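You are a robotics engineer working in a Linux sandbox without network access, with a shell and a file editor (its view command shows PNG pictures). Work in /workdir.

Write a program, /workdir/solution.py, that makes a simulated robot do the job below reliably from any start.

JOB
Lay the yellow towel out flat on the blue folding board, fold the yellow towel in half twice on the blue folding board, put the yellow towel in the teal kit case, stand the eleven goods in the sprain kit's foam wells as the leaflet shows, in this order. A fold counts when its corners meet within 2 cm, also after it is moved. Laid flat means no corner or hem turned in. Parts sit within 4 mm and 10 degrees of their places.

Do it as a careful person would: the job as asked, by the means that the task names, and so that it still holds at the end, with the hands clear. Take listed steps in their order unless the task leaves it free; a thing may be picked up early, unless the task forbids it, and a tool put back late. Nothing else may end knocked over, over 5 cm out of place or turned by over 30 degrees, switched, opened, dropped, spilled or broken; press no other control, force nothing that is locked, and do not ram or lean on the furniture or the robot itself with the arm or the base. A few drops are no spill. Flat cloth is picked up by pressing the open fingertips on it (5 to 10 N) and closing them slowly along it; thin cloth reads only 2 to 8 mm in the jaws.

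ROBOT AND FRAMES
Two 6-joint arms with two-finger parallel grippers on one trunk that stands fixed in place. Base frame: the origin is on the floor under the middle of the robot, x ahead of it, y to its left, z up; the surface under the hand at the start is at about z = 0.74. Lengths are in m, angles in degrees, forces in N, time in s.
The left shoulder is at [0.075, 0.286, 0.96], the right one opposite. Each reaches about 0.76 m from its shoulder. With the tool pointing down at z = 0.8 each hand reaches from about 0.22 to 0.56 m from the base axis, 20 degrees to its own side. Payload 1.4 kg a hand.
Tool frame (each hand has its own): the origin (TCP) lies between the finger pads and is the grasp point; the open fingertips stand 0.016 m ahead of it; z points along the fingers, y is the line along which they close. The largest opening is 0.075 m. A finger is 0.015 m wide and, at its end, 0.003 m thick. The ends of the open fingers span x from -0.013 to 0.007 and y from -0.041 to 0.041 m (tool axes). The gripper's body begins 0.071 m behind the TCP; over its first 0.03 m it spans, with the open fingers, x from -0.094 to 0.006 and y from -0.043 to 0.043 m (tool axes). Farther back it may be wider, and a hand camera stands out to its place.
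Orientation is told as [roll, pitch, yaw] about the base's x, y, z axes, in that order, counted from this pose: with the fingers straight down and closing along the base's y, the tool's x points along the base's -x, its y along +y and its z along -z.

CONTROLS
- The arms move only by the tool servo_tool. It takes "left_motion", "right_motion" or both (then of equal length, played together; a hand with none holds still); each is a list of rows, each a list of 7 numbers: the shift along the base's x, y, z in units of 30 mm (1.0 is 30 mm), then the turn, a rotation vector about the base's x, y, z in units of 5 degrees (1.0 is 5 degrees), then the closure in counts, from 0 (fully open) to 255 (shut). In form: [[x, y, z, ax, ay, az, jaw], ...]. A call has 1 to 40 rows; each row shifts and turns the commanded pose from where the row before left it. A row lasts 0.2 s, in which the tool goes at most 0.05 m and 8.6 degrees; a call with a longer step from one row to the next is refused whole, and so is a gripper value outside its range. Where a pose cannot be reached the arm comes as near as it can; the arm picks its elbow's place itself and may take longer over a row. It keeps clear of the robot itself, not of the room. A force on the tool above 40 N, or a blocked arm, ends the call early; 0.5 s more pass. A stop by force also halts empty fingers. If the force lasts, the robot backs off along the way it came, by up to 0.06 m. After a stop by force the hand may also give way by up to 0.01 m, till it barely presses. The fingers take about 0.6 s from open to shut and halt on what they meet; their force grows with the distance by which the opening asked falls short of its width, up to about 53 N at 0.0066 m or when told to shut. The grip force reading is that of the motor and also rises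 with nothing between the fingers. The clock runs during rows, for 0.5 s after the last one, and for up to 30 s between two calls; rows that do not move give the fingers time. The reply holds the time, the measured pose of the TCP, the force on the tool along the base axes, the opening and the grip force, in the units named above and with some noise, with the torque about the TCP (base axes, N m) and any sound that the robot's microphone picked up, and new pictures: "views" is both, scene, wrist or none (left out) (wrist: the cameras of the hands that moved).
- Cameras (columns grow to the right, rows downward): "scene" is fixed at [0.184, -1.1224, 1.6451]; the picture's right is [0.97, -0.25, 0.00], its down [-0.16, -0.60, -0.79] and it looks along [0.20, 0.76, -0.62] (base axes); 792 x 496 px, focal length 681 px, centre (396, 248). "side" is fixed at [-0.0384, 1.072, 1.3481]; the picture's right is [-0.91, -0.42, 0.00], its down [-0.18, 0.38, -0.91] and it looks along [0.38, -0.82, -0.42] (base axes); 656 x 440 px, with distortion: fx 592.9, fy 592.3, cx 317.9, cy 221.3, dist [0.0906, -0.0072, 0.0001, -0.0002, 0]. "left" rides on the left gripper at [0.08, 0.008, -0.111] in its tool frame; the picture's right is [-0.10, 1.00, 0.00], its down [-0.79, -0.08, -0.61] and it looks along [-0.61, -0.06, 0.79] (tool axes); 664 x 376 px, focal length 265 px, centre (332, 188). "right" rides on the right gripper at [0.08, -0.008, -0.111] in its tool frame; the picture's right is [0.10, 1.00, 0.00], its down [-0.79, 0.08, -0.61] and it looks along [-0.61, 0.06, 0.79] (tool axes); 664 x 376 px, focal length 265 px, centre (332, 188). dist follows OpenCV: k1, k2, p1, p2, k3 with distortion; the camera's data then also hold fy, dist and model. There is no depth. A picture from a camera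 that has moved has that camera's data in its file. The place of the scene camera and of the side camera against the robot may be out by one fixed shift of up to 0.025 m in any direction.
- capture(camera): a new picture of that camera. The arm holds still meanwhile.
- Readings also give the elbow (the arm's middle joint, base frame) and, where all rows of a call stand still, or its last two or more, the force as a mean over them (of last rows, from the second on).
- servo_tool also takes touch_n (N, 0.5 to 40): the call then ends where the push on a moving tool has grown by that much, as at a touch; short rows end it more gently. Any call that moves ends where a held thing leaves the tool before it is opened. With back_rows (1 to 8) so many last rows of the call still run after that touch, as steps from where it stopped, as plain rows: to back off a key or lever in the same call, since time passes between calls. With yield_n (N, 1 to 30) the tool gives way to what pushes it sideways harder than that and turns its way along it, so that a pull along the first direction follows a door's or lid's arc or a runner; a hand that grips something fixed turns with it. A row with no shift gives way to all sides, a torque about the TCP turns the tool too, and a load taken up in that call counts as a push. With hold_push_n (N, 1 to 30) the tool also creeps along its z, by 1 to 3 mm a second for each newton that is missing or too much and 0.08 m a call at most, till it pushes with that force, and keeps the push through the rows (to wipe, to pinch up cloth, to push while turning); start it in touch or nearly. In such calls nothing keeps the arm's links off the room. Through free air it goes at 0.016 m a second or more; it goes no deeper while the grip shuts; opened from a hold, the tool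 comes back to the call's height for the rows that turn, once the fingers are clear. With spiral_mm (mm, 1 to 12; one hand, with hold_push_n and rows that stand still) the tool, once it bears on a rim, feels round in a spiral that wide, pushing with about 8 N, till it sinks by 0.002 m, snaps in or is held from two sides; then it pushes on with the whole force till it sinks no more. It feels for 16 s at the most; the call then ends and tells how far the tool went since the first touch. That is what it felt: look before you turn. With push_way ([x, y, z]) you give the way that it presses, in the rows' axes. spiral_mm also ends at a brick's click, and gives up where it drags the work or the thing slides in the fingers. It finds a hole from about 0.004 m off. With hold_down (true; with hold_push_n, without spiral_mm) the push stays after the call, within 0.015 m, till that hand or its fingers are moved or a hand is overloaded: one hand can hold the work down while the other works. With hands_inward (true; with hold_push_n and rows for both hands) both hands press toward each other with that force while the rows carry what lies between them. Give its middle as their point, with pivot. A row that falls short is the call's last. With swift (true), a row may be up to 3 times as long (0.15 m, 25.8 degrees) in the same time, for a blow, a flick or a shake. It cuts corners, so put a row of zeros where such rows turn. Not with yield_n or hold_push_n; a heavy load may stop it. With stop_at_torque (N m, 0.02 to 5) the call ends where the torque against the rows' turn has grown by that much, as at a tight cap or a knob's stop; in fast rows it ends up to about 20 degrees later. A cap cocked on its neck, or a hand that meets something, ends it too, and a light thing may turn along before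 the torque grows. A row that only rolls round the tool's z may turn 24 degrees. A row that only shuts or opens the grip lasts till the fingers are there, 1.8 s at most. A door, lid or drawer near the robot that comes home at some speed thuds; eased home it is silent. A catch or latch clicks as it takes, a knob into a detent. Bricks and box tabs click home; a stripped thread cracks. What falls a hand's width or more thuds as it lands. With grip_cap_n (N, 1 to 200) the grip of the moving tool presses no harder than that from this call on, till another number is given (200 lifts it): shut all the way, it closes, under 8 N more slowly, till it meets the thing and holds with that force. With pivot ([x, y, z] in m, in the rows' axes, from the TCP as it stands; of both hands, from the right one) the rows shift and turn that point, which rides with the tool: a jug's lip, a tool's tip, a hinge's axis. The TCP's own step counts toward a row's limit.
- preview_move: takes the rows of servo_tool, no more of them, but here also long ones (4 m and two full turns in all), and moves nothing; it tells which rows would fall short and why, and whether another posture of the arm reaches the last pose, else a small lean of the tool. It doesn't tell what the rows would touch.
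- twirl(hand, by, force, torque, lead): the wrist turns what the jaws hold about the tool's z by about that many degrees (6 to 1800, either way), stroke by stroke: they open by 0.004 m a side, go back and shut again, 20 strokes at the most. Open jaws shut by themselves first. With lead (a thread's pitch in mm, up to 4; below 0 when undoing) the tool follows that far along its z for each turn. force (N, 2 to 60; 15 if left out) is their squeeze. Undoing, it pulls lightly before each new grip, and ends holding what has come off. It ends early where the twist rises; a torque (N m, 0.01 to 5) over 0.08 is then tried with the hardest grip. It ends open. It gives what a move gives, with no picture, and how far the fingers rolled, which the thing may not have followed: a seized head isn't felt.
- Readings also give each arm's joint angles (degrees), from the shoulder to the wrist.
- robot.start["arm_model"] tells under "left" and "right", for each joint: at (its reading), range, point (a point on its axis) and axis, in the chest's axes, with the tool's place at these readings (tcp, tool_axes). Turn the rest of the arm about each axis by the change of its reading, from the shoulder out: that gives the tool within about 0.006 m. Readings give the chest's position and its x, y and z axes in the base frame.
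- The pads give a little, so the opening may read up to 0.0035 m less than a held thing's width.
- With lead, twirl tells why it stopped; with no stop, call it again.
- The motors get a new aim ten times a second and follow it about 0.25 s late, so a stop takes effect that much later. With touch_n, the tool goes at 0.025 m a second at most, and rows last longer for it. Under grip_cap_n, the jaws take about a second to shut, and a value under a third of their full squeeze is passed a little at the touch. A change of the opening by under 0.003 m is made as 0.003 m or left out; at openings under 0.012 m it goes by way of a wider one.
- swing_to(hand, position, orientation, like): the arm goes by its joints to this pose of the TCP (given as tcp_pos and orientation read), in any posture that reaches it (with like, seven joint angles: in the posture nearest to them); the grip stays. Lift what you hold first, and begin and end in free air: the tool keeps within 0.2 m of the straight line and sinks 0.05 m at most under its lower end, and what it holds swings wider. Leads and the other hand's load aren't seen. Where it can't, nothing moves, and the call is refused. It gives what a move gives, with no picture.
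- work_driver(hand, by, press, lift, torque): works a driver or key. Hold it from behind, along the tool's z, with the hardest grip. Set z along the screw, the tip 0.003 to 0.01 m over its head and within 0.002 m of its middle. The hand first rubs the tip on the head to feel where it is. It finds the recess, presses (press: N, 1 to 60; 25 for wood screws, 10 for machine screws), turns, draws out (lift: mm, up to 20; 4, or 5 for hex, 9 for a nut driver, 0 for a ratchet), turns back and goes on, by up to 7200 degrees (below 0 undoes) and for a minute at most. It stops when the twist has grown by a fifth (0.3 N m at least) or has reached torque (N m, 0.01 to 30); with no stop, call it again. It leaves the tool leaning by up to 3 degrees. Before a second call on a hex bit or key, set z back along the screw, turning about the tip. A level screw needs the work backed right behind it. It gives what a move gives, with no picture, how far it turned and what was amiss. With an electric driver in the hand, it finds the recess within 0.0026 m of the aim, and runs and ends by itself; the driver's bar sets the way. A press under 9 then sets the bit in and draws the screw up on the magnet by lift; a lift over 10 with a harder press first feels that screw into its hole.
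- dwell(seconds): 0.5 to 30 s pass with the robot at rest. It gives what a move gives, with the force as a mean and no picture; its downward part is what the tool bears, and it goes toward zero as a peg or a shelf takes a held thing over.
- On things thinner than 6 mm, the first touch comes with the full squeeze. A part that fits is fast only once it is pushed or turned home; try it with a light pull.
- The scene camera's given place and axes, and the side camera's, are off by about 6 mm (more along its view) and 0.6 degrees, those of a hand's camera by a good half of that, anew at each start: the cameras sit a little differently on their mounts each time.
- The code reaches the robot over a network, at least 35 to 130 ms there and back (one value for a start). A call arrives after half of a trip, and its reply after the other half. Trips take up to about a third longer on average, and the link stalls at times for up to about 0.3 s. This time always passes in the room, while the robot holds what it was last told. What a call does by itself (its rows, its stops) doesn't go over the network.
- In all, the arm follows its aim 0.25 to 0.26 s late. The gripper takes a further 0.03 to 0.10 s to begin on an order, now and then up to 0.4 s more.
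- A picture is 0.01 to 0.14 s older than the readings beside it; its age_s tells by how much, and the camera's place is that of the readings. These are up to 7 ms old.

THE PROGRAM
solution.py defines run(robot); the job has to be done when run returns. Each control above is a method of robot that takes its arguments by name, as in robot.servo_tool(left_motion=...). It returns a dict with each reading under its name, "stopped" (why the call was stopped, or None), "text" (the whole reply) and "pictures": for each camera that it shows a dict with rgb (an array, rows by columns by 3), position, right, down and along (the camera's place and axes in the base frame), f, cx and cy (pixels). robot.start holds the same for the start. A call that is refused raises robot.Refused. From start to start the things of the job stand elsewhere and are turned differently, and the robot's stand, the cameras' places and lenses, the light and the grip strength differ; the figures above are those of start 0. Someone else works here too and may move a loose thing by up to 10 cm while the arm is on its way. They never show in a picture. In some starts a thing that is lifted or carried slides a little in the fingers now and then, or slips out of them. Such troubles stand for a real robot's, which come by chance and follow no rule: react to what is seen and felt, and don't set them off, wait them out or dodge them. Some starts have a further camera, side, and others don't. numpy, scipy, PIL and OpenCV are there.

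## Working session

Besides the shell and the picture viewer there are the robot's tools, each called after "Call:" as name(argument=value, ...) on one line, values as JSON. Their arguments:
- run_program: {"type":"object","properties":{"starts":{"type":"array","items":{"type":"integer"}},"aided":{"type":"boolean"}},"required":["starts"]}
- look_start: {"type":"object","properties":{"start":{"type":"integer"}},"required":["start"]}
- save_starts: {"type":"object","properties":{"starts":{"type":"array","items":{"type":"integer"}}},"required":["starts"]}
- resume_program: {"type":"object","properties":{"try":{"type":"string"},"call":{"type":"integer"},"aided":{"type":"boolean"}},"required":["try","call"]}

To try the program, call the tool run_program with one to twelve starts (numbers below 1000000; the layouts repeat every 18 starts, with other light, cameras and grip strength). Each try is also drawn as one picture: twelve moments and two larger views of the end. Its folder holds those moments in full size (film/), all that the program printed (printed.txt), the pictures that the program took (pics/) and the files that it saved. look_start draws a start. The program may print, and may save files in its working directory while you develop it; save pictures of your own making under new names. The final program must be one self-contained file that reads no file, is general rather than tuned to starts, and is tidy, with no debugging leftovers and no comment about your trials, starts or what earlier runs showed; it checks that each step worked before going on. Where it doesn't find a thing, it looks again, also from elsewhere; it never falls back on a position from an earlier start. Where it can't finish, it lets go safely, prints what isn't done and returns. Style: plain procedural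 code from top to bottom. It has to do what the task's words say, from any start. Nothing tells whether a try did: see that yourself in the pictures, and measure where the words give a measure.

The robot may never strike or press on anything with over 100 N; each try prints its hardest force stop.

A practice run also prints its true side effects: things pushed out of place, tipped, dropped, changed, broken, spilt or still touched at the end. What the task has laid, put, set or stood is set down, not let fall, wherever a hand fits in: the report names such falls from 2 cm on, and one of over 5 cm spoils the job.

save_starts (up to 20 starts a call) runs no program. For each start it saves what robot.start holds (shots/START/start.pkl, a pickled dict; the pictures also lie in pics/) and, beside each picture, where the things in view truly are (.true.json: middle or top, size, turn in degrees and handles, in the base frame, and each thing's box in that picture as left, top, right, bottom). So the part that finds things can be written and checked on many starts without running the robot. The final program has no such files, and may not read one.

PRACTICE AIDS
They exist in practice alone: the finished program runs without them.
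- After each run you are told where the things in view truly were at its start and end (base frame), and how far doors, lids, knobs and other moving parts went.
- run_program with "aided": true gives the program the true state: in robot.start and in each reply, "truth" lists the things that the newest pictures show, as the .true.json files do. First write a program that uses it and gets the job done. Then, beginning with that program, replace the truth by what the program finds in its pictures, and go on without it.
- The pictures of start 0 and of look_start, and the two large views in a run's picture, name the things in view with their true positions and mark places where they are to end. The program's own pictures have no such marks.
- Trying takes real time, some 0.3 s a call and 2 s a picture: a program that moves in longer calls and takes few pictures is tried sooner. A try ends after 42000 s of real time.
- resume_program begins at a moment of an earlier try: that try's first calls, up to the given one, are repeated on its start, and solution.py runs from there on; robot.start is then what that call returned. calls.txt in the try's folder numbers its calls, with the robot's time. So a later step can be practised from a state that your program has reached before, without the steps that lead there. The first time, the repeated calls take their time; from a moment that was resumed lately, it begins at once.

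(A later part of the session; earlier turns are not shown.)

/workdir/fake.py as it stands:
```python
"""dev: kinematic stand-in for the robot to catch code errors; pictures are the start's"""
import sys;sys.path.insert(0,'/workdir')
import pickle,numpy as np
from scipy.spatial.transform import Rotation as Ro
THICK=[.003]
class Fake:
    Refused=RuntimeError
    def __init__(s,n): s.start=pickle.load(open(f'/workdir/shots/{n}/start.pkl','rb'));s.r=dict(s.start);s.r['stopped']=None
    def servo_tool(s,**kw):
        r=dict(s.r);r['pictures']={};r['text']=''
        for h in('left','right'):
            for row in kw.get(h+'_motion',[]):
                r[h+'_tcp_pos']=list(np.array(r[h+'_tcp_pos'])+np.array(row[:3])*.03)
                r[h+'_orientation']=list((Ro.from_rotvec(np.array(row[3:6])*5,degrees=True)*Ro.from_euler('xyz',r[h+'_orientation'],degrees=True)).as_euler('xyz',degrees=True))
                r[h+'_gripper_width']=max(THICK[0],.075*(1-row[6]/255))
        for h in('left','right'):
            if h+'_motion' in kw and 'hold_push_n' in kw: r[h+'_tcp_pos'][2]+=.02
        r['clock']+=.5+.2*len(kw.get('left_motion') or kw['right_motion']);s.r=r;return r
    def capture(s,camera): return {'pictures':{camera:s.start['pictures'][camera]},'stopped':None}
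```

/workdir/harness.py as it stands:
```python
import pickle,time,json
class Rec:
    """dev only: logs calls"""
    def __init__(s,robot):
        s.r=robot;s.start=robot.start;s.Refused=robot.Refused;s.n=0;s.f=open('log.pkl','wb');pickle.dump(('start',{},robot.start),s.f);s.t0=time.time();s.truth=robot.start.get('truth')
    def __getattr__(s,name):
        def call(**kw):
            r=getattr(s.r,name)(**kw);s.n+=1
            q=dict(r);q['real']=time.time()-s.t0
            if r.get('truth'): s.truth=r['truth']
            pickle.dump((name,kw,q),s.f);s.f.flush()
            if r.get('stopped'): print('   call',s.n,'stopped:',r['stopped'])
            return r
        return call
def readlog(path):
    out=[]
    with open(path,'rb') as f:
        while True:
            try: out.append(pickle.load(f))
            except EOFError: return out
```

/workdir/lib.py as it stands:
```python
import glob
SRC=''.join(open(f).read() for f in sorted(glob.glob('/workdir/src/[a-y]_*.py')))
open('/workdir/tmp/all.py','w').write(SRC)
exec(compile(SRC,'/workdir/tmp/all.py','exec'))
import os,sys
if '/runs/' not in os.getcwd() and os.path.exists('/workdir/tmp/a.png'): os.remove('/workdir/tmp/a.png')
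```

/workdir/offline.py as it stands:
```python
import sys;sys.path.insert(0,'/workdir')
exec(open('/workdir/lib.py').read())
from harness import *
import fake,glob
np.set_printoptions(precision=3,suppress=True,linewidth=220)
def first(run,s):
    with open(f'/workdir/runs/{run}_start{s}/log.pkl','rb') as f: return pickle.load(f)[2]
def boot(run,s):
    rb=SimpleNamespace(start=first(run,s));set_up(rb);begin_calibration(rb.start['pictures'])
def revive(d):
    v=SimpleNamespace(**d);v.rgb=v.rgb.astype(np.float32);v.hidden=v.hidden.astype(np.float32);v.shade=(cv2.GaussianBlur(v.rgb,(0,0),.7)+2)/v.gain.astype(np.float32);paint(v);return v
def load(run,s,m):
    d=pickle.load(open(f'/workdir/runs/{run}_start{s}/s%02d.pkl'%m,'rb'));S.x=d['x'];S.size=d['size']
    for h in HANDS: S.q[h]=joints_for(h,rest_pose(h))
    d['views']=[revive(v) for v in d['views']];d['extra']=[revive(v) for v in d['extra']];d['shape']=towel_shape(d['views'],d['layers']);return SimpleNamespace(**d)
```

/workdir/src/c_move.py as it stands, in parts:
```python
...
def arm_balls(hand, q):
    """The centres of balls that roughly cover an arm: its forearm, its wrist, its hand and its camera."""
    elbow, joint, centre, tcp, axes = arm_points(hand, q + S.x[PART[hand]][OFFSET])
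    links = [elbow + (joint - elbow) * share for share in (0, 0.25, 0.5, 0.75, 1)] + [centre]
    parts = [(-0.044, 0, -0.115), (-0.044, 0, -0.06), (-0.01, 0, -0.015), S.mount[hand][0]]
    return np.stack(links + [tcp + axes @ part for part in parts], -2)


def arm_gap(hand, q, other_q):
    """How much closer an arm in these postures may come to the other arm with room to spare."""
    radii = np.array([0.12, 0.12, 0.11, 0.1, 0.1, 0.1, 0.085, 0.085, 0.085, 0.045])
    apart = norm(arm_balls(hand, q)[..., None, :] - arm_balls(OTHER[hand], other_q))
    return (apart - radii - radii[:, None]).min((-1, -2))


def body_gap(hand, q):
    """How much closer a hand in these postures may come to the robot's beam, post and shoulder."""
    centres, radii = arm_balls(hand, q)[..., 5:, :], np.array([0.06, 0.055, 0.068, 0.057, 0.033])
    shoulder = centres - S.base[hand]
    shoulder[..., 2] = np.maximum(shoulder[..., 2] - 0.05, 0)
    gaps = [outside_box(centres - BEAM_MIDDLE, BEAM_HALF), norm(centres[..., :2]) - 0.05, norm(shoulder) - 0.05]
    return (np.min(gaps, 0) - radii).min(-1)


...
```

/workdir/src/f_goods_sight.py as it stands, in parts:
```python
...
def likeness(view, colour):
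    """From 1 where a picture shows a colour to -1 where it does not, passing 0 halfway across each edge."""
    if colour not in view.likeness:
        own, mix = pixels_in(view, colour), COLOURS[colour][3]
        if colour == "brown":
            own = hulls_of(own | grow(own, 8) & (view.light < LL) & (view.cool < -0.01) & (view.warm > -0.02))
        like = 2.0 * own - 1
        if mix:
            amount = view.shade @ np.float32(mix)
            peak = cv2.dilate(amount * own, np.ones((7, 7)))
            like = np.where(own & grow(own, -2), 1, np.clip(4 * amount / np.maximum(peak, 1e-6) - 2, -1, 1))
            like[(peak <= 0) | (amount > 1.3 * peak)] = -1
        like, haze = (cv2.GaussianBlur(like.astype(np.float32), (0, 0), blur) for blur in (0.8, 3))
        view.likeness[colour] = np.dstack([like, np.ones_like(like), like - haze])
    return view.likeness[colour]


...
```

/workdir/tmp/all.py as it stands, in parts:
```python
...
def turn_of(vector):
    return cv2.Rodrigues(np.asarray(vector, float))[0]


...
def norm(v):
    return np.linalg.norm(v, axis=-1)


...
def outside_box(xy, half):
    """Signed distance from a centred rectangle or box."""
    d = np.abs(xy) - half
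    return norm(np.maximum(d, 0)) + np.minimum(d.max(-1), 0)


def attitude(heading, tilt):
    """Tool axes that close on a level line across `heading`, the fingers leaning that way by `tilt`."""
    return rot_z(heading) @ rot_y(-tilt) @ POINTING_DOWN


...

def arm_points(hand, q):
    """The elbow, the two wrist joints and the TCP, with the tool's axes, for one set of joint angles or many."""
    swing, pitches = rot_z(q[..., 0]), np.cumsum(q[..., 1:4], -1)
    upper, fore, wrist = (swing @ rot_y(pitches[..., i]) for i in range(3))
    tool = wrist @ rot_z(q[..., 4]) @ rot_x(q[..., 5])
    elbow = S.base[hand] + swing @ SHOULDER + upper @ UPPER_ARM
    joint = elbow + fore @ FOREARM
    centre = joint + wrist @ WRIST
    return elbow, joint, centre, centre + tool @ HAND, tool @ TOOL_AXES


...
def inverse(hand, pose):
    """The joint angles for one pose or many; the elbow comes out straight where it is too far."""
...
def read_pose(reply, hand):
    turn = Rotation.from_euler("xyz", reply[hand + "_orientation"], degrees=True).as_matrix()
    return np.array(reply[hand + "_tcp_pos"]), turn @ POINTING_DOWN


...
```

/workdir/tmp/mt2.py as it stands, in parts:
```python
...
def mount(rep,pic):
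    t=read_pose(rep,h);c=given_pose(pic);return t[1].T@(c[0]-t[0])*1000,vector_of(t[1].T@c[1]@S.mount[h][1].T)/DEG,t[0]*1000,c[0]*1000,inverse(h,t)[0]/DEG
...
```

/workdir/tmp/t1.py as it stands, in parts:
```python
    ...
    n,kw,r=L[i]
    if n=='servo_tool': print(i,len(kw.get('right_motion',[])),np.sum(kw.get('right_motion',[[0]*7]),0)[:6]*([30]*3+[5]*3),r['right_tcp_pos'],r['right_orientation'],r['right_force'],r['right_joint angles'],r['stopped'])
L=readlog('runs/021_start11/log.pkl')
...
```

```bash
cd /workdir && for s in 2 3 6 7 10 11 12 13 14 15 16 17; do echo "== $s"; grep -a "MISSED" runs/021_start$s/dev.txt | cut -c1-260; done
```

```text
== 2
MISSED the arm was stopped stopped in row 6 (right hand): the arm was blocked; the commanded pose [] [0.0028, 0.0037]
MISSED the cloth is out of reach  [] [0.0019, 0.075]
MISSED the cloth is out of reach  [] [0.0062, 0.075]
MISSED the arm was stopped stopped in row 7 (right hand): the arm was blocked; the commanded pose [] [0.0037, 0.0022]
MISSED the towel hangs too short  [] [0.0037, 0.0747]
MISSED the towel hangs too short  [] [0.0034, 0.0747]
== 3
MISSED the arm was stopped  ["out of reach, approached as far as the arm can: row 4 (row 4: the arm would meet the robot's body; short by 0.005 m and 0.0 degrees)"] [0.0065, 0.0029]
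MISSED the arm was stopped  ["out of reach, approached as far as the arm can: row 1 (row 1: the arm would meet the robot's body; short by 0.008 m and 1.0 degrees)"] [0.0021, 0.0026]
MISSED the cloth is out of reach  [] [0.0026, 0.0749]
MISSED the arm was stopped  ["out of reach, approached as far as the arm can: row 40 (row 40: the arm would meet the robot's body; short by 0.011 m and 1.0 degrees)"] [0.0021, 0.0086]
== 6
== 7
MISSED the cloth is out of reach  ["out of reach, approached as far as the arm can: row 3 (row 3: the arm would meet the robot's body; short by 0.011 m and 0.0 degrees)"] [0.0036, 0.0389]
MISSED the arm was stopped  ["out of reach, approached as far as the arm can: row 7 (row 7: the arm would meet the robot's body; short by 0.004 m and 1.0 degrees)"] [0.0068, 0.0032]
MISSED the arm was stopped  ["out of reach, approached as far as the arm can: row 39 (row 39: the arm would meet the robot's body; short by 0.004 m and 1.0 degrees)"] [0.004, 0.0036]
MISSED the towel slipped stopped in row 13 (left hand): the held thing left the tool; the comma [] [0.0, 0.0745]
MISSED the arm was stopped  ["out of reach, approached as far as the arm can: row 38 (row 38: the arm would meet the robot's body; short by 0.004 m and 1.0 degrees)"] [0.0043, 0.0047]
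== 10
MISSED the towel hangs too short  [] [0.0042, 0.075]
MISSED the towel hangs too short  [] [0.0072, 0.075]
MISSED the towel hangs too short  [] [0.0077, 0.075]
MISSED the towel hangs too short  [] [0.0034, 0.075]
== 11
MISSED the arm was stopped  ["out of reach, approached as far as the arm can: row 38 (row 38: the arm would meet the robot's body; short by 0.004 m and 0.0 degrees)"] [0.0046, 0.0036]
MISSED the fingers closed on nothing  [] [0.0, 0.0069]
== 12
== 13
MISSED the towel is out of reach  [] [0.0749, 0.0749]
MISSED the towel is out of reach  [] [0.0749, 0.0749]
MISSED the towel is out of reach  [] [0.0749, 0.0749]
MISSED the towel is out of reach  [] [0.0749, 0.0749]
MISSED the towel is out of reach  [] [0.0749, 0.0749]
MISSED the towel is out of reach  [] [0.0749, 0.0749]
MISSED the towel is out of reach  [] [0.0749, 0.0749]
MISSED the towel is out of reach  [] [0.0749, 0.0749]
MISSED the towel is out of reach  [] [0.0749, 0.0749]
MISSED the towel is out of reach  [] [0.0749, 0.0749]
MISSED the towel is out of reach  [] [0.0749, 0.0749]
MISSED the towel is out of reach  [] [0.0749, 0.0749]
MISSED the towel is out of reach  [] [0.0749, 0.0749]
MISSED the towel is out of reach  [] [0.0749, 0.0749]
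MISSED the towel is out of reach  [] [0.0749, 0.0749]
MISSED the towel is out of reach  [] [0.0749, 0.0749]
MISSED the towel is out of reach  [] [0.0749, 0.0749]
MISSED the towel is out of reach  [] [0.0749, 0.0749]
MISSED the towel is out of reach  [] [0.0749, 0.0749]
MISSED the towel is out of reach  [] [0.0749, 0.0749]
MISSED the towel is out of reach  [] [0.0749, 0.0749]
MISSED the towel is out of reach  [] [0.0749, 0.0749]
MISSED the towel is out of reach  [] [0.0749, 0.0749]
MISSED the towel is out of reach  [] [0.0749, 0.0749]
MISSED the towel is out of reach  [] [0.0749, 0.0749]
MISSED the towel is out of reach  [] [0.0749, 0.0749]
MISSED the towel is out of reach  [] [0.0749, 0.0749]
MISSED the towel is out of reach  [] [0.0749, 0.0749]
MISSED the towel is out of reach  [] [0.0749, 0.0749]
MISSED the towel is out of reach  [] [0.0749, 0.0749]
MISSED the towel is out of reach  [] [0.0749, 0.0749]
MISSED the towel is out of reach  [] [0.0749, 0.0749]
MISSED the towel is out of reach  [] [0.0749, 0.0749]
MISSED the towel is out of reach  [] [0.0749, 0.0749]
MISSED the towel is out of reach  [] [0.0749, 0.0749]
MISSED the towel is out of reach  [] [0.0749, 0.0749]
MISSED the towel is out of reach  [] [0.0749, 0.0749]
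MISSED the towel is out of reach  [] [0.0749, 0.0749]
MISSED the towel is out of reach  [] [0.0749, 0.0749]
MISSED the towel is out of reach  [] [0.0749, 0.0749]
MISSED the towel is out of reach  [] [0.0749, 0.0749]
MISSED the towel is out of reach  [] [0.0749, 0.0749]
MISSED the towel is out of reach  [] [0.0749, 0.0749]
MISSED the towel is out of reach  [] [0.0749, 0.0749]
MISSED the towel is out of reach  [] [0.0749, 0.0749]
MISSED the towel is out of reach  [] [0.0749, 0.0749]
MISSED the towel is out of reach  [] [0.0749, 0.0749]
MISSED the towel is out of reach  [] [0.0749, 0.0749]
MISSED the towel is out of reach  [] [0.0749, 0.0749]
MISSED the towel is out of reach  [] [0.0749, 0.0749]
MISSED the towel is out of reach  [] [0.0749, 0.0749]
MISSED the towel is out of reach  [] [0.0749, 0.0749]
MISSED the towel is out of reach  [] [0.0749, 0.0749]
MISSED the towel is out of reach  [] [0.0749, 0.0749]
MISSED the towel is out of reach  [] [0.0749, 0.0749]
MISSED the towel is out of reach  [] [0.0749, 0.0749]
MISSED the towel is out of reach  [] [0.0749, 0.0749]
MISSED the towel is out of reach  [] [0.0749, 0.0749]
MISSED the towel is out of reach  [] [0.0749, 0.0749]
MISSED the towel is out of reach  [] [0.0749, 0.0749]
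MISSED the towel is out of reach  [] [0.0749, 0.0749]
MISSED the towel is out of reach  [] [0.0749, 0.0749]
MISSED the towel is out of reach  [] [0.0749, 0.0749]
MISSED the towel is out of reach  [] [0.0749, 0.0749]
MISSED the towel is out of reach  [] [0.0749, 0.0749]
MISSED the towel is out of reach  [] [0.0749, 0.0749]
MISSED the towel is out of reach  [] [0.0749, 0.0749]
MISSED the towel is out of reach  [] [0.0749, 0.0749]
MISSED the towel is out of reach  [] [0.0749, 0.0749]
MISSED the towel is out of reach  [] [0.0749, 0.0749]
MISSED the towel is out of reach  [] [0.0749, 0.0749]
MISSED the towel is out of reach  [] [0.0749, 0.0749]
MISSED the towel is out of reach  [] [0.0749, 0.0749]
MISSED the towel is out of reach  [] [0.0749, 0.0749]
MISSED the towel is out of reach  [] [0.0749, 0.0749]
MISSED the towel is out of reach  [] [0.0749, 0.0749]
MISSED the towel is out of reach  [] [0.0749, 0.0749]
MISSED the towel is out of reach  [] [0.0749, 0.0749]
MISSED the towel is out of reach  [] [0.0749, 0.0749]
MISSED the towel is out of reach  [] [0.0749, 0.0749]
MISSED the towel is out of reach  [] [0.0749, 0.0749]
MISSED the towel is out of reach  [] [0.0749, 0.0749]
MISSED the towel is out of reach  [] [0.0749, 0.0749]
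MISSED the towel is out of reach  [] [0.0749, 0.0749]
MISSED the towel is out of reach  [] [0.0749, 0.0749]
MISSED the towel is out of reach  [] [0.0749, 0.0749]
MISSED the towel is out of reach  [] [0.0749, 0.0749]
MISSED the towel is out of reach  [] [0.0749, 0.0749]
MISSED the towel is out of reach  [] [0.0749, 0.0749]
MISSED the towel is out of reach  [] [0.0749, 0.0749]
MISSED the towel is out of reach  [] [0.0749, 0.0749]
MISSED the towel is out of reach  [] [0.0749, 0.0749]
MISSED the towel is out of reach  [] [0.0749, 0.0749]
MISSED the towel is out of reach  [] [0.0749, 0.0749]
MISSED the towel is out of reach  [] [0.0749, 0.0749]
MISSED the towel is out of reach  [] [0.0749, 0.0749]
MISSED the towel is out of reach  [] [0.0749, 0.0749]
MISSED the towel is out of reach  [] [0.0749, 0.0749]
MISSED the towel is out of reach  [] [0.0749, 0.0749]
MISSED the towel is out of reach  [] [0.0749, 0.0749]
MISSED the towel is out of reach  [] [0.0749, 0.0749]
MISSED the towel is out of reach  [] [0.0749, 0.0749]
MISSED the towel is out of reach  [] [0.0749, 0.0749]
MISSED the towel is out of reach  [] [0.0749, 0.0749]
MISSED the towel is out of reach  [] [0.0749, 0.0749]
MISSED the towel is out of reach  [] [0.0749, 0.0749]
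MISSED the towel is out of reach  [] [0.0749, 0.0749]
MISSED the towel is out of reach  [] [0.0749, 0.0749]
MISSED the towel is out of reach  [] [0.0749, 0.0749]
MISSED the towel is out of reach  [] [0.0749, 0.0749]
MISSED the towel is out of reach  [] [0.0749, 0.0749]
MISSED the towel is out of reach  [] [0.0749, 0.0749]
MISSED the towel is out of reach  [] [0.0749, 0.0749]
MISSED the towel is out of reach  [] [0.0749, 0.0749]
MISSED the towel is out of reach  [] [0.0749, 0.0749]
MISSED the towel is out of reach  [] [0.0749, 0.0749]
MISSED the towel is out of reach  [] [0.0749, 0.0749]
MISSED the towel is out of reach  [] [0.0749, 0.0749]
MISSED the towel is out of reach  [] [0.0749, 0.0749]
MISSED the towel is out of reach  [] [0.0749, 0.0749]
MISSED the towel is out of reach  [] [0.0749, 0.0749]
MISSED the towel is out of reach  [] [0.0749, 0.0749]
MISSED the towel is out of reach  [] [0.0749, 0.0749]
MISSED the towel is out of reach  [] [0.0749, 0.0749]
MISSED the towel is out of reach  [] [0.0749, 0.0749]
MISSED the towel is out of reach  [] [0.0749, 0.0749]
MISSED the towel is out of reach  [] [0.0749, 0.0749]
MISSED the towel is out of reach  [] [0.0749, 0.0749]
MISSED the towel is out of reach  [] [0.0749, 0.0749]
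MISSED the towel is out of reach  [] [0.0749, 0.0749]
MISSED the towel is out of reach  [] [0.0749, 0.0749]
MISSED the towel is out of reach  [] [0.0749, 0.0749]
MISSED the towel is out of reach  [] [0.0749, 0.0749]
MISSED the towel is out of reach  [] [0.0749, 0.0749]
MISSED the towel is out of reach  [] [0.0749, 0.0749]
MISSED the towel is out of reach  [] [0.0749, 0.0749]
MISSED the towel is out of reach  [] [0.0749, 0.0749]
MISSED the towel is out of reach  [] [0.0749, 0.0749]
MISSED the towel is out of reach  [] [0.0749, 0.0749]
MISSED the towel is out of reach  [] [0.0749, 0.0749]
MISSED the towel is out of reach  [] [0.0749, 0.0749]
MISSED the towel is out of reach  [] [0.0749, 0.0749]
MISSED the towel is out of reach  [] [0.0749, 0.0749]
MISSED the towel is out of reach  [] [0.0749, 0.0749]
MISSED the towel is out of reach  [] [0.0749, 0.0749]
MISSED the towel is out of reach  [] [0.0749, 0.0749]
MISSED the towel is out of reach  [] [0.0749, 0.0749]
MISSED the towel is out of reach  [] [0.0749, 0.0749]
MISSED the towel is out of reach  [] [0.0749, 0.0749]
MISSED the towel is out of reach  [] [0.0749, 0.0749]
MISSED the towel is out of reach  [] [0.0749, 0.0749]
MISSED the towel is out of reach  [] [0.0749, 0.0749]
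MISSED the towel is out of reach  [] [0.0749, 0.0749]
MISSED the towel is out of reach  [] [0.0749, 0.0749]
MISSED the towel is out of reach  [] [0.0749, 0.0749]
MISSED the towel is out of reach  [] [0.0749, 0.0749]
MISSED the towel is out of reach  [] [0.0749, 0.0749]
MISSED the towel is out of reach  [] [0.0749, 0.0749]
MISSED the towel is out of reach  [] [0.0749, 0.0749]
MISSED the towel is out of reach  [] [0.0749, 0.0749]
MISSED the towel is out of reach  [] [0.0749, 0.0749]
MISSED the towel is out of reach  [] [0.0749, 0.0749]
MISSED the towel is out of reach  [] [0.0749, 0.0749]
MISSED the towel is out of reach  [] [0.0749, 0.0749]
MISSED the towel is out of reach  [] [0.0749, 0.0749]
MISSED the towel is out of reach  [] [0.0749, 0.0749]
MISSED the towel is out of reach  [] [0.0749, 0.0749]
MISSED the towel is out of reach  [] [0.0749, 0.0749]
MISSED the towel is out of reach  [] [0.0749, 0.0749]
MISSED the towel is out of reach  [] [0.0749, 0.0749]
MISSED the towel is out of reach  [] [0.0749, 0.0749]
MISSED the towel is out of reach  [] [0.0749, 0.0749]
MISSED the towel is out of reach  [] [0.0749, 0.0749]
MISSED the towel is out of reach  [] [0.0749, 0.0749]
MISSED the towel is out of reach  [] [0.0749, 0.0749]
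MISSED the towel is out of reach  [] [0.0749, 0.0749]
MISSED the towel is out of reach  [] [0.0749, 0.0749]
MISSED the towel is out of reach  [] [0.0749, 0.0749]
MISSED the towel is out of reach  [] [0.0749, 0.0749]
MISSED the towel is out of reach  [] [0.0749, 0.0749]
MISSED the towel is out of reach  [] [0.0749, 0.0749]
MISSED the towel is out of reach  [] [0.0749, 0.0749]
MISSED the towel is out of reach  [] [0.0749, 0.0749]
MISSED the towel is out of reach  [] [0.0749, 0.0749]
MISSED the towel is out of reach  [] [0.0749, 0.0749]
MISSED the towel is out of reach  [] [0.0749, 0.0749]
MISSED the towel is out of reach  [] [0.0749, 0.0749]
MISSED the towel is out of reach  [] [0.0749, 0.0749]
MISSED the towel is out of reach  [] [0.0749, 0.0749]
MISSED the towel is out of reach  [] [0.0749, 0.0749]
MISSED the towel is out of reach  [] [0.0749, 0.0749]
MISSED the towel is out of reach  [] [0.0749, 0.0749]
MISSED the towel is out of reach  [] [0.0749, 0.0749]
MISSED the towel is out of reach  [] [0.0749, 0.0749]
MISSED the towel is out of reach  [] [0.0749, 0.0749]
MISSED the towel is out of reach  [] [0.0749, 0.0749]
MISSED the towel is out of reach  [] [0.0749, 0.0749]
MISSED the towel is out of reach  [] [0.0749, 0.0749]
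MISSED the towel is out of reach  [] [0.0749, 0.0749]
MISSED the towel is out of reach  [] [0.0749, 0.0749]
MISSED the towel is out of reach  [] [0.0749, 0.0749]
MISSED the towel is out of reach  [] [0.0749, 0.0749]
MISSED the towel is out of reach  [] [0.0749, 0.0749]
MISSED the towel is out of reach  [] [0.0749, 0.0749]
MISSED the towel is out of reach  [] [0.0749, 0.0749]
MISSED the towel is out of reach  [] [0.0749, 0.0749]
MISSED the towel is out of reach  [] [0.0749, 0.0749]
MISSED the towel is out of reach  [] [0.0749, 0.0749]
MISSED the towel is out of reach  [] [0.0749, 0.0749]
MISSED the towel is out of reach  [] [0.0749, 0.0749]
MISSED the towel is out of reach  [] [0.0749, 0.0749]
MISSED the towel is out of reach  [] [0.0749, 0.0749]
MISSED the towel is out of reach  [] [0.0749, 0.0749]
MISSED the towel is out of reach  [] [0.0749, 0.0749]
MISSED the towel is out of reach  [] [0.0749, 0.0749]
MISSED the towel is out of reach  [] [0.0749, 0.0749]
MISSED the towel is out of reach  [] [0.0749, 0.0749]
MISSED the towel is out of reach  [] [0.0749, 0.0749]
MISSED the towel is out of reach  [] [0.0749, 0.0749]
MISSED the towel is out of reach  [] [0.0749, 0.0749]
MISSED the towel is out of reach  [] [0.0749, 0.0749]
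MISSED the towel is out of reach  [] [0.0749, 0.0749]
MISSED the towel is out of reach  [] [0.0749, 0.0749]
MISSED the towel is out of reach  [] [0.0749, 0.0749]
MISSED the towel is out of reach  [] [0.0749, 0.0749]
MISSED the towel is out of reach  [] [0.0749, 0.0749]
MISSED the towel is out of reach  [] [0.0749, 0.0749]
MISSED the towel is out of reach  [] [0.0749, 0.0749]
MISSED the towel is out of reach  [] [0.0749, 0.0749]
MISSED the towel is out of reach  [] [0.0749, 0.0749]
MISSED the towel is out of reach  [] [0.0749, 0.0749]
MISSED the towel is out of reach  [] [0.0749, 0.0749]
MISSED the towel is out of reach  [] [0.0749, 0.0749]
MISSED the towel is out of reach  [] [0.0749, 0.0749]
MISSED the towel is out of reach  [] [0.0749, 0.0749]
MISSED the towel is out of reach  [] [0.0749, 0.0749]
== 14
== 15
MISSED the fingers did not take all layers  [] [0.049, 0.0751]
== 16
MISSED the fingers did not take all layers  [] [0.0479, 0.0749]
== 17
MISSED the towel hangs too short  [] [0.0054, 0.0751]
```

```bash
cd /workdir && python - <<'E'
p='src/f_goods_sight.py';s=open(p).read()
s=s.replace('view.light < LL','view.light < 0.2');open(p,'w').write(s)
p='src/c_move.py';s=open(p).read()
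s=s.replace('arm_points(hand, q + S.x[PART[hand]][OFFSET])','arm_points(hand, q)')
s=s.replace('parts = [(-0.044, 0, -0.115), (-0.044, 0, -0.06), (-0.01, 0, -0.015), S.mount[hand][0]]','parts = [(-0.044, 0, -0.115), (-0.044, 0, -0.06), (-0.01, 0.04, -0.015), (-0.01, -0.04, -0.015), S.mount[hand][0]]')
s=s.replace('0.1, 0.085, 0.085, 0.085, 0.045])','0.1, 0.085, 0.085, 0.055, 0.055, 0.045])')
s=s.replace('np.array([0.06, 0.055, 0.068, 0.057, 0.033])','np.array([0.06, 0.055, 0.068, 0.028, 0.028, 0.03])')
s=s.replace('norm(shoulder) - 0.05]','norm(shoulder) - 0.065]')
open(p,'w').write(s)
E
cat > tmp/b3.py <<'E'
exec(open('/workdir/offline.py').read())
import re
boot('022',3)
B=[b for b in pickle.load(open('/workdir/tmp/B.pkl','rb')) if not b[4]]
q=np.array([inverse('right',(np.array([b[3],-.27,b[2]]),attitude(b[0]*DEG,b[1]*DEG))) for b in B]);g=body_gap('right',q)
print(np.sort(g*1000).round().astype(int).tolist());print([(b[:3],round(x*1e3)) for b,x in zip(B,g) if x>.002])
for s in (3,7,11):
    L=readlog(f'/workdir/runs/021_start{s}/log.pkl')
    for i,(n,kw,r) in enumerate(L):
        m=re.findall(r'(left|right)[^\n]{0,30}out of reach[^\n]*?\(row (\d+): the arm would meet the robot.s body; short by ([\d.]+)',r.get('text','')) if n=='servo_tool' else 0
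        if m:
            h,row,short=m[0];R=np.array(kw[h+'_motion']);row=int(row)
            out=[]
            for prev,sl,sg in ((L[j][2],slice(0,row),1) for j in [max(j for j in range(i) if h+'_tcp_pos' in L[j][2])]),:
                for prev,sl,sg in [prev] if 0 else []: pass
            prev=[L[j][2] for j in range(i) if h+'_tcp_pos' in L[j][2]][-1];p,a=read_pose(prev,h)
            for w in R[:row]: p=p+w[:3]*.03;a=turn_of(w[3:6]*5*DEG)@a
            q=inverse(h,(p,a));c=arm_balls(h,q)[5:];sh=c-S.base[h];sh[:,2]=np.maximum(sh[:,2]-.05,0)
            print(s,i,h,row,short,p,'gap',round(body_gap(h,q)*1e3),(outside_box(c-BEAM_MIDDLE,BEAM_HALF)*1e3).round(),((norm(sh)-.065)*1e3).round())
E
sed -i '/for prev,sl,sg in ((L/,+1d' tmp/b3.py; python tmp/b3.py
```

```text
[-35, -33, -29, -28, -23, -23, -23, -19, -18, -17, -17, -16, -16, -15, -13, -13, -13, -12, -11, -10, -10, -10, -10, -10, -10, -9, -9, -8, -6, -6, -6, -6, -6, -4, -4, -4, -4, -4, -4, -4, -4, -4, -4, -4, -4, -4, -4, -4, -4, -4, -4, -4, -3, -3, -3, -3, -3, -3, -3, -2, -2, -2, -2, -2, -2, -1, -1, 0, 0, 3, 3, 3, 4, 7]
[((45, 0, 0.78), 3), ((90, 20, 0.88), 3), ((-45, 0, 0.78), 3), ((-45, 0, 0.88), 4), ((-45, 20, 0.88), 7)]
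3 33 right 4 0.005 [0.282 0.172 0.772] gap -3 [140. 134. 143. 107. 143.  27.] [392. 420. 451. 476. 434. 343.]
3 125 right 1 0.008 [0.28  0.17  0.769] gap -4 [138. 133. 143. 106. 142.  26.] [390. 419. 449. 475. 432. 342.]
3 174 right 40 0.011 [0.273 0.171 0.756] gap -6 [131. 129. 139.  99. 139.  24.] [386. 415. 447. 472. 431. 337.]
7 23 right 3 0.011 [0.283 0.287 0.806] gap -6 [124. 116. 125.  96. 146.  24.] [475. 510. 547. 579. 540. 444.]
7 55 right 7 0.004 [0.285 0.201 0.794] gap 4 [162. 148. 148. 110. 148.  34.] [435. 459. 486. 507. 462. 376.]
7 56 right 1 0.015 [0.278 0.189 0.773] gap 0 [149. 137. 142. 102. 141.  30.] [433. 454. 477. 494. 450. 366.]
7 57 right 1 0.005 [0.279 0.19  0.784] gap -1 [155. 141. 143. 104. 141.  29.] [426. 450. 475. 495. 450. 365.]
7 85 right 39 0.004 [0.273 0.19  0.767] gap -4 [145. 134. 139.  99. 137.  26.] [431. 453. 476. 494. 448. 366.]
7 86 right 1 0.013 [0.276 0.193 0.772] gap 0 [148. 136. 140.  99. 140.  30.] [436. 457. 480. 497. 453. 368.]
7 87 right 1 0.003 [0.281 0.192 0.783] gap 0 [153. 141. 144. 105. 143.  30.] [429. 453. 478. 498. 453. 368.]
7 130 right 38 0.004 [0.275 0.196 0.787] gap -3 [156. 140. 141. 101. 138.  27.] [432. 455. 479. 499. 454. 370.]
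7 131 right 1 0.007 [0.278 0.195 0.777] gap 0 [150. 138. 142. 102. 142.  30.] [437. 459. 482. 500. 456. 370.]
11 28 right 38 0.004 [0.273 0.118 0.744] gap -3 [125. 126. 137.  97. 143.  27.] [346. 374. 403. 422. 387. 286.]
```

```bash
cd /workdir && python - <<'E'
p='src/c_move.py';s=open(p).read()
s=s.replace('np.array([0.06, 0.055, 0.068, 0.028, 0.028, 0.03])','np.array([0.06, 0.055, 0.068, 0.03, 0.03, 0.042])')
s=s.replace('norm(shoulder) - 0.065]','norm(shoulder) - 0.056]')
open(p,'w').write(s)
E
cat > tmp/b4.py <<'E'
exec(open('/workdir/offline.py').read())
import re,collections
boot('022',3)
C=collections.Counter()
for run,ss in (('021',(2,3,7,11,15)),('022',STARTS if 0 else (0,1,2,3,4,6,7,9,10,14,16,17))):
  for s in ss:
    L=readlog(f'/workdir/runs/{run}_start{s}/log.pkl')
    for i,(n,kw,r) in enumerate(L):
        if r.get('stopped'): C[re.sub(r'[\d.]+','#',r['stopped'])[:230]]+=1
        if n=='servo_tool' and 'out of reach' in r['text']:
            C['OOR '+re.sub(r'[\d.]+','#',re.findall(r'[^\n]*out of reach[^\n]*',r['text'])[0])[:260]]+=1
            if (run,s) in (('021',3),('021',7)):
                h='right';R=np.array(kw[h+'_motion']);prev=[L[j][2] for j in range(i) if h+'_tcp_pos' in L[j][2]][-1]
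                print(s,i,len(R),re.findall(r'row[ \d,]+\(',r['text']),'meas-(prev+rows)',(np.array(r['right_tcp_pos'])-prev['right_tcp_pos']-R[:,:3].sum(0)*.03)*1e3)
for k,v in C.most_common(): print(v,k)
E
python tmp/b4.py
```

```text
3 33 5 ['row 4 ('] meas-(prev+rows) [ 7.269  4.421 14.334]
3 125 2 ['row 1 ('] meas-(prev+rows) [ 6.279  4.086 13.604]
3 174 40 ['row 40 ('] meas-(prev+rows) [ 9.507  0.747 22.727]
7 23 7 ['row 3 ('] meas-(prev+rows) [ 3.751  2.653 41.284]
7 55 8 ['row 7 ('] meas-(prev+rows) [-2.929 -6.943 -7.787]
7 56 6 ['row 1 ('] meas-(prev+rows) [ -1.237  -3.346 -27.179]
7 57 12 ['row 1 ('] meas-(prev+rows) [  -0.456   -0.55  -108.106]
7 85 40 ['row 39 ('] meas-(prev+rows) [11.129  4.535 17.433]
7 86 6 ['row 1 ('] meas-(prev+rows) [  4.005  -7.025 -29.696]
7 87 12 ['row 1 ('] meas-(prev+rows) [  -1.105   -2.306 -110.15 ]
7 130 39 ['row 38 ('] meas-(prev+rows) [ 7.644 -1.973 -0.436]
7 131 6 ['row 1 ('] meas-(prev+rows) [ -3.537  -7.093 -31.237]
15 OOR right hand out of reach, approached as far as the arm can: row # (row #: the arm would meet the robot's body; short by # m and # degrees)
8 stopped in row # (right hand): it sank and bears again, or is held from two sides; the commanded pose is now the measured one
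5 stopped in row # (left hand): the held thing left the tool; the commanded pose is now the measured one
2 stopped in row # (right hand): the arm was blocked; the commanded pose is now the measured one
2 OOR right hand out of reach, approached as far as the arm can: row # (row #: the arm can't take that pose from this posture; short by # m and # degrees)
1 OOR right hand out of reach, approached as far as the arm can: row # (row #: joint # at its end (# is at the shoulder); short by # m and # degrees)
1 stopped in row # (right hand): the held thing left the tool; the commanded pose is now the measured one
```

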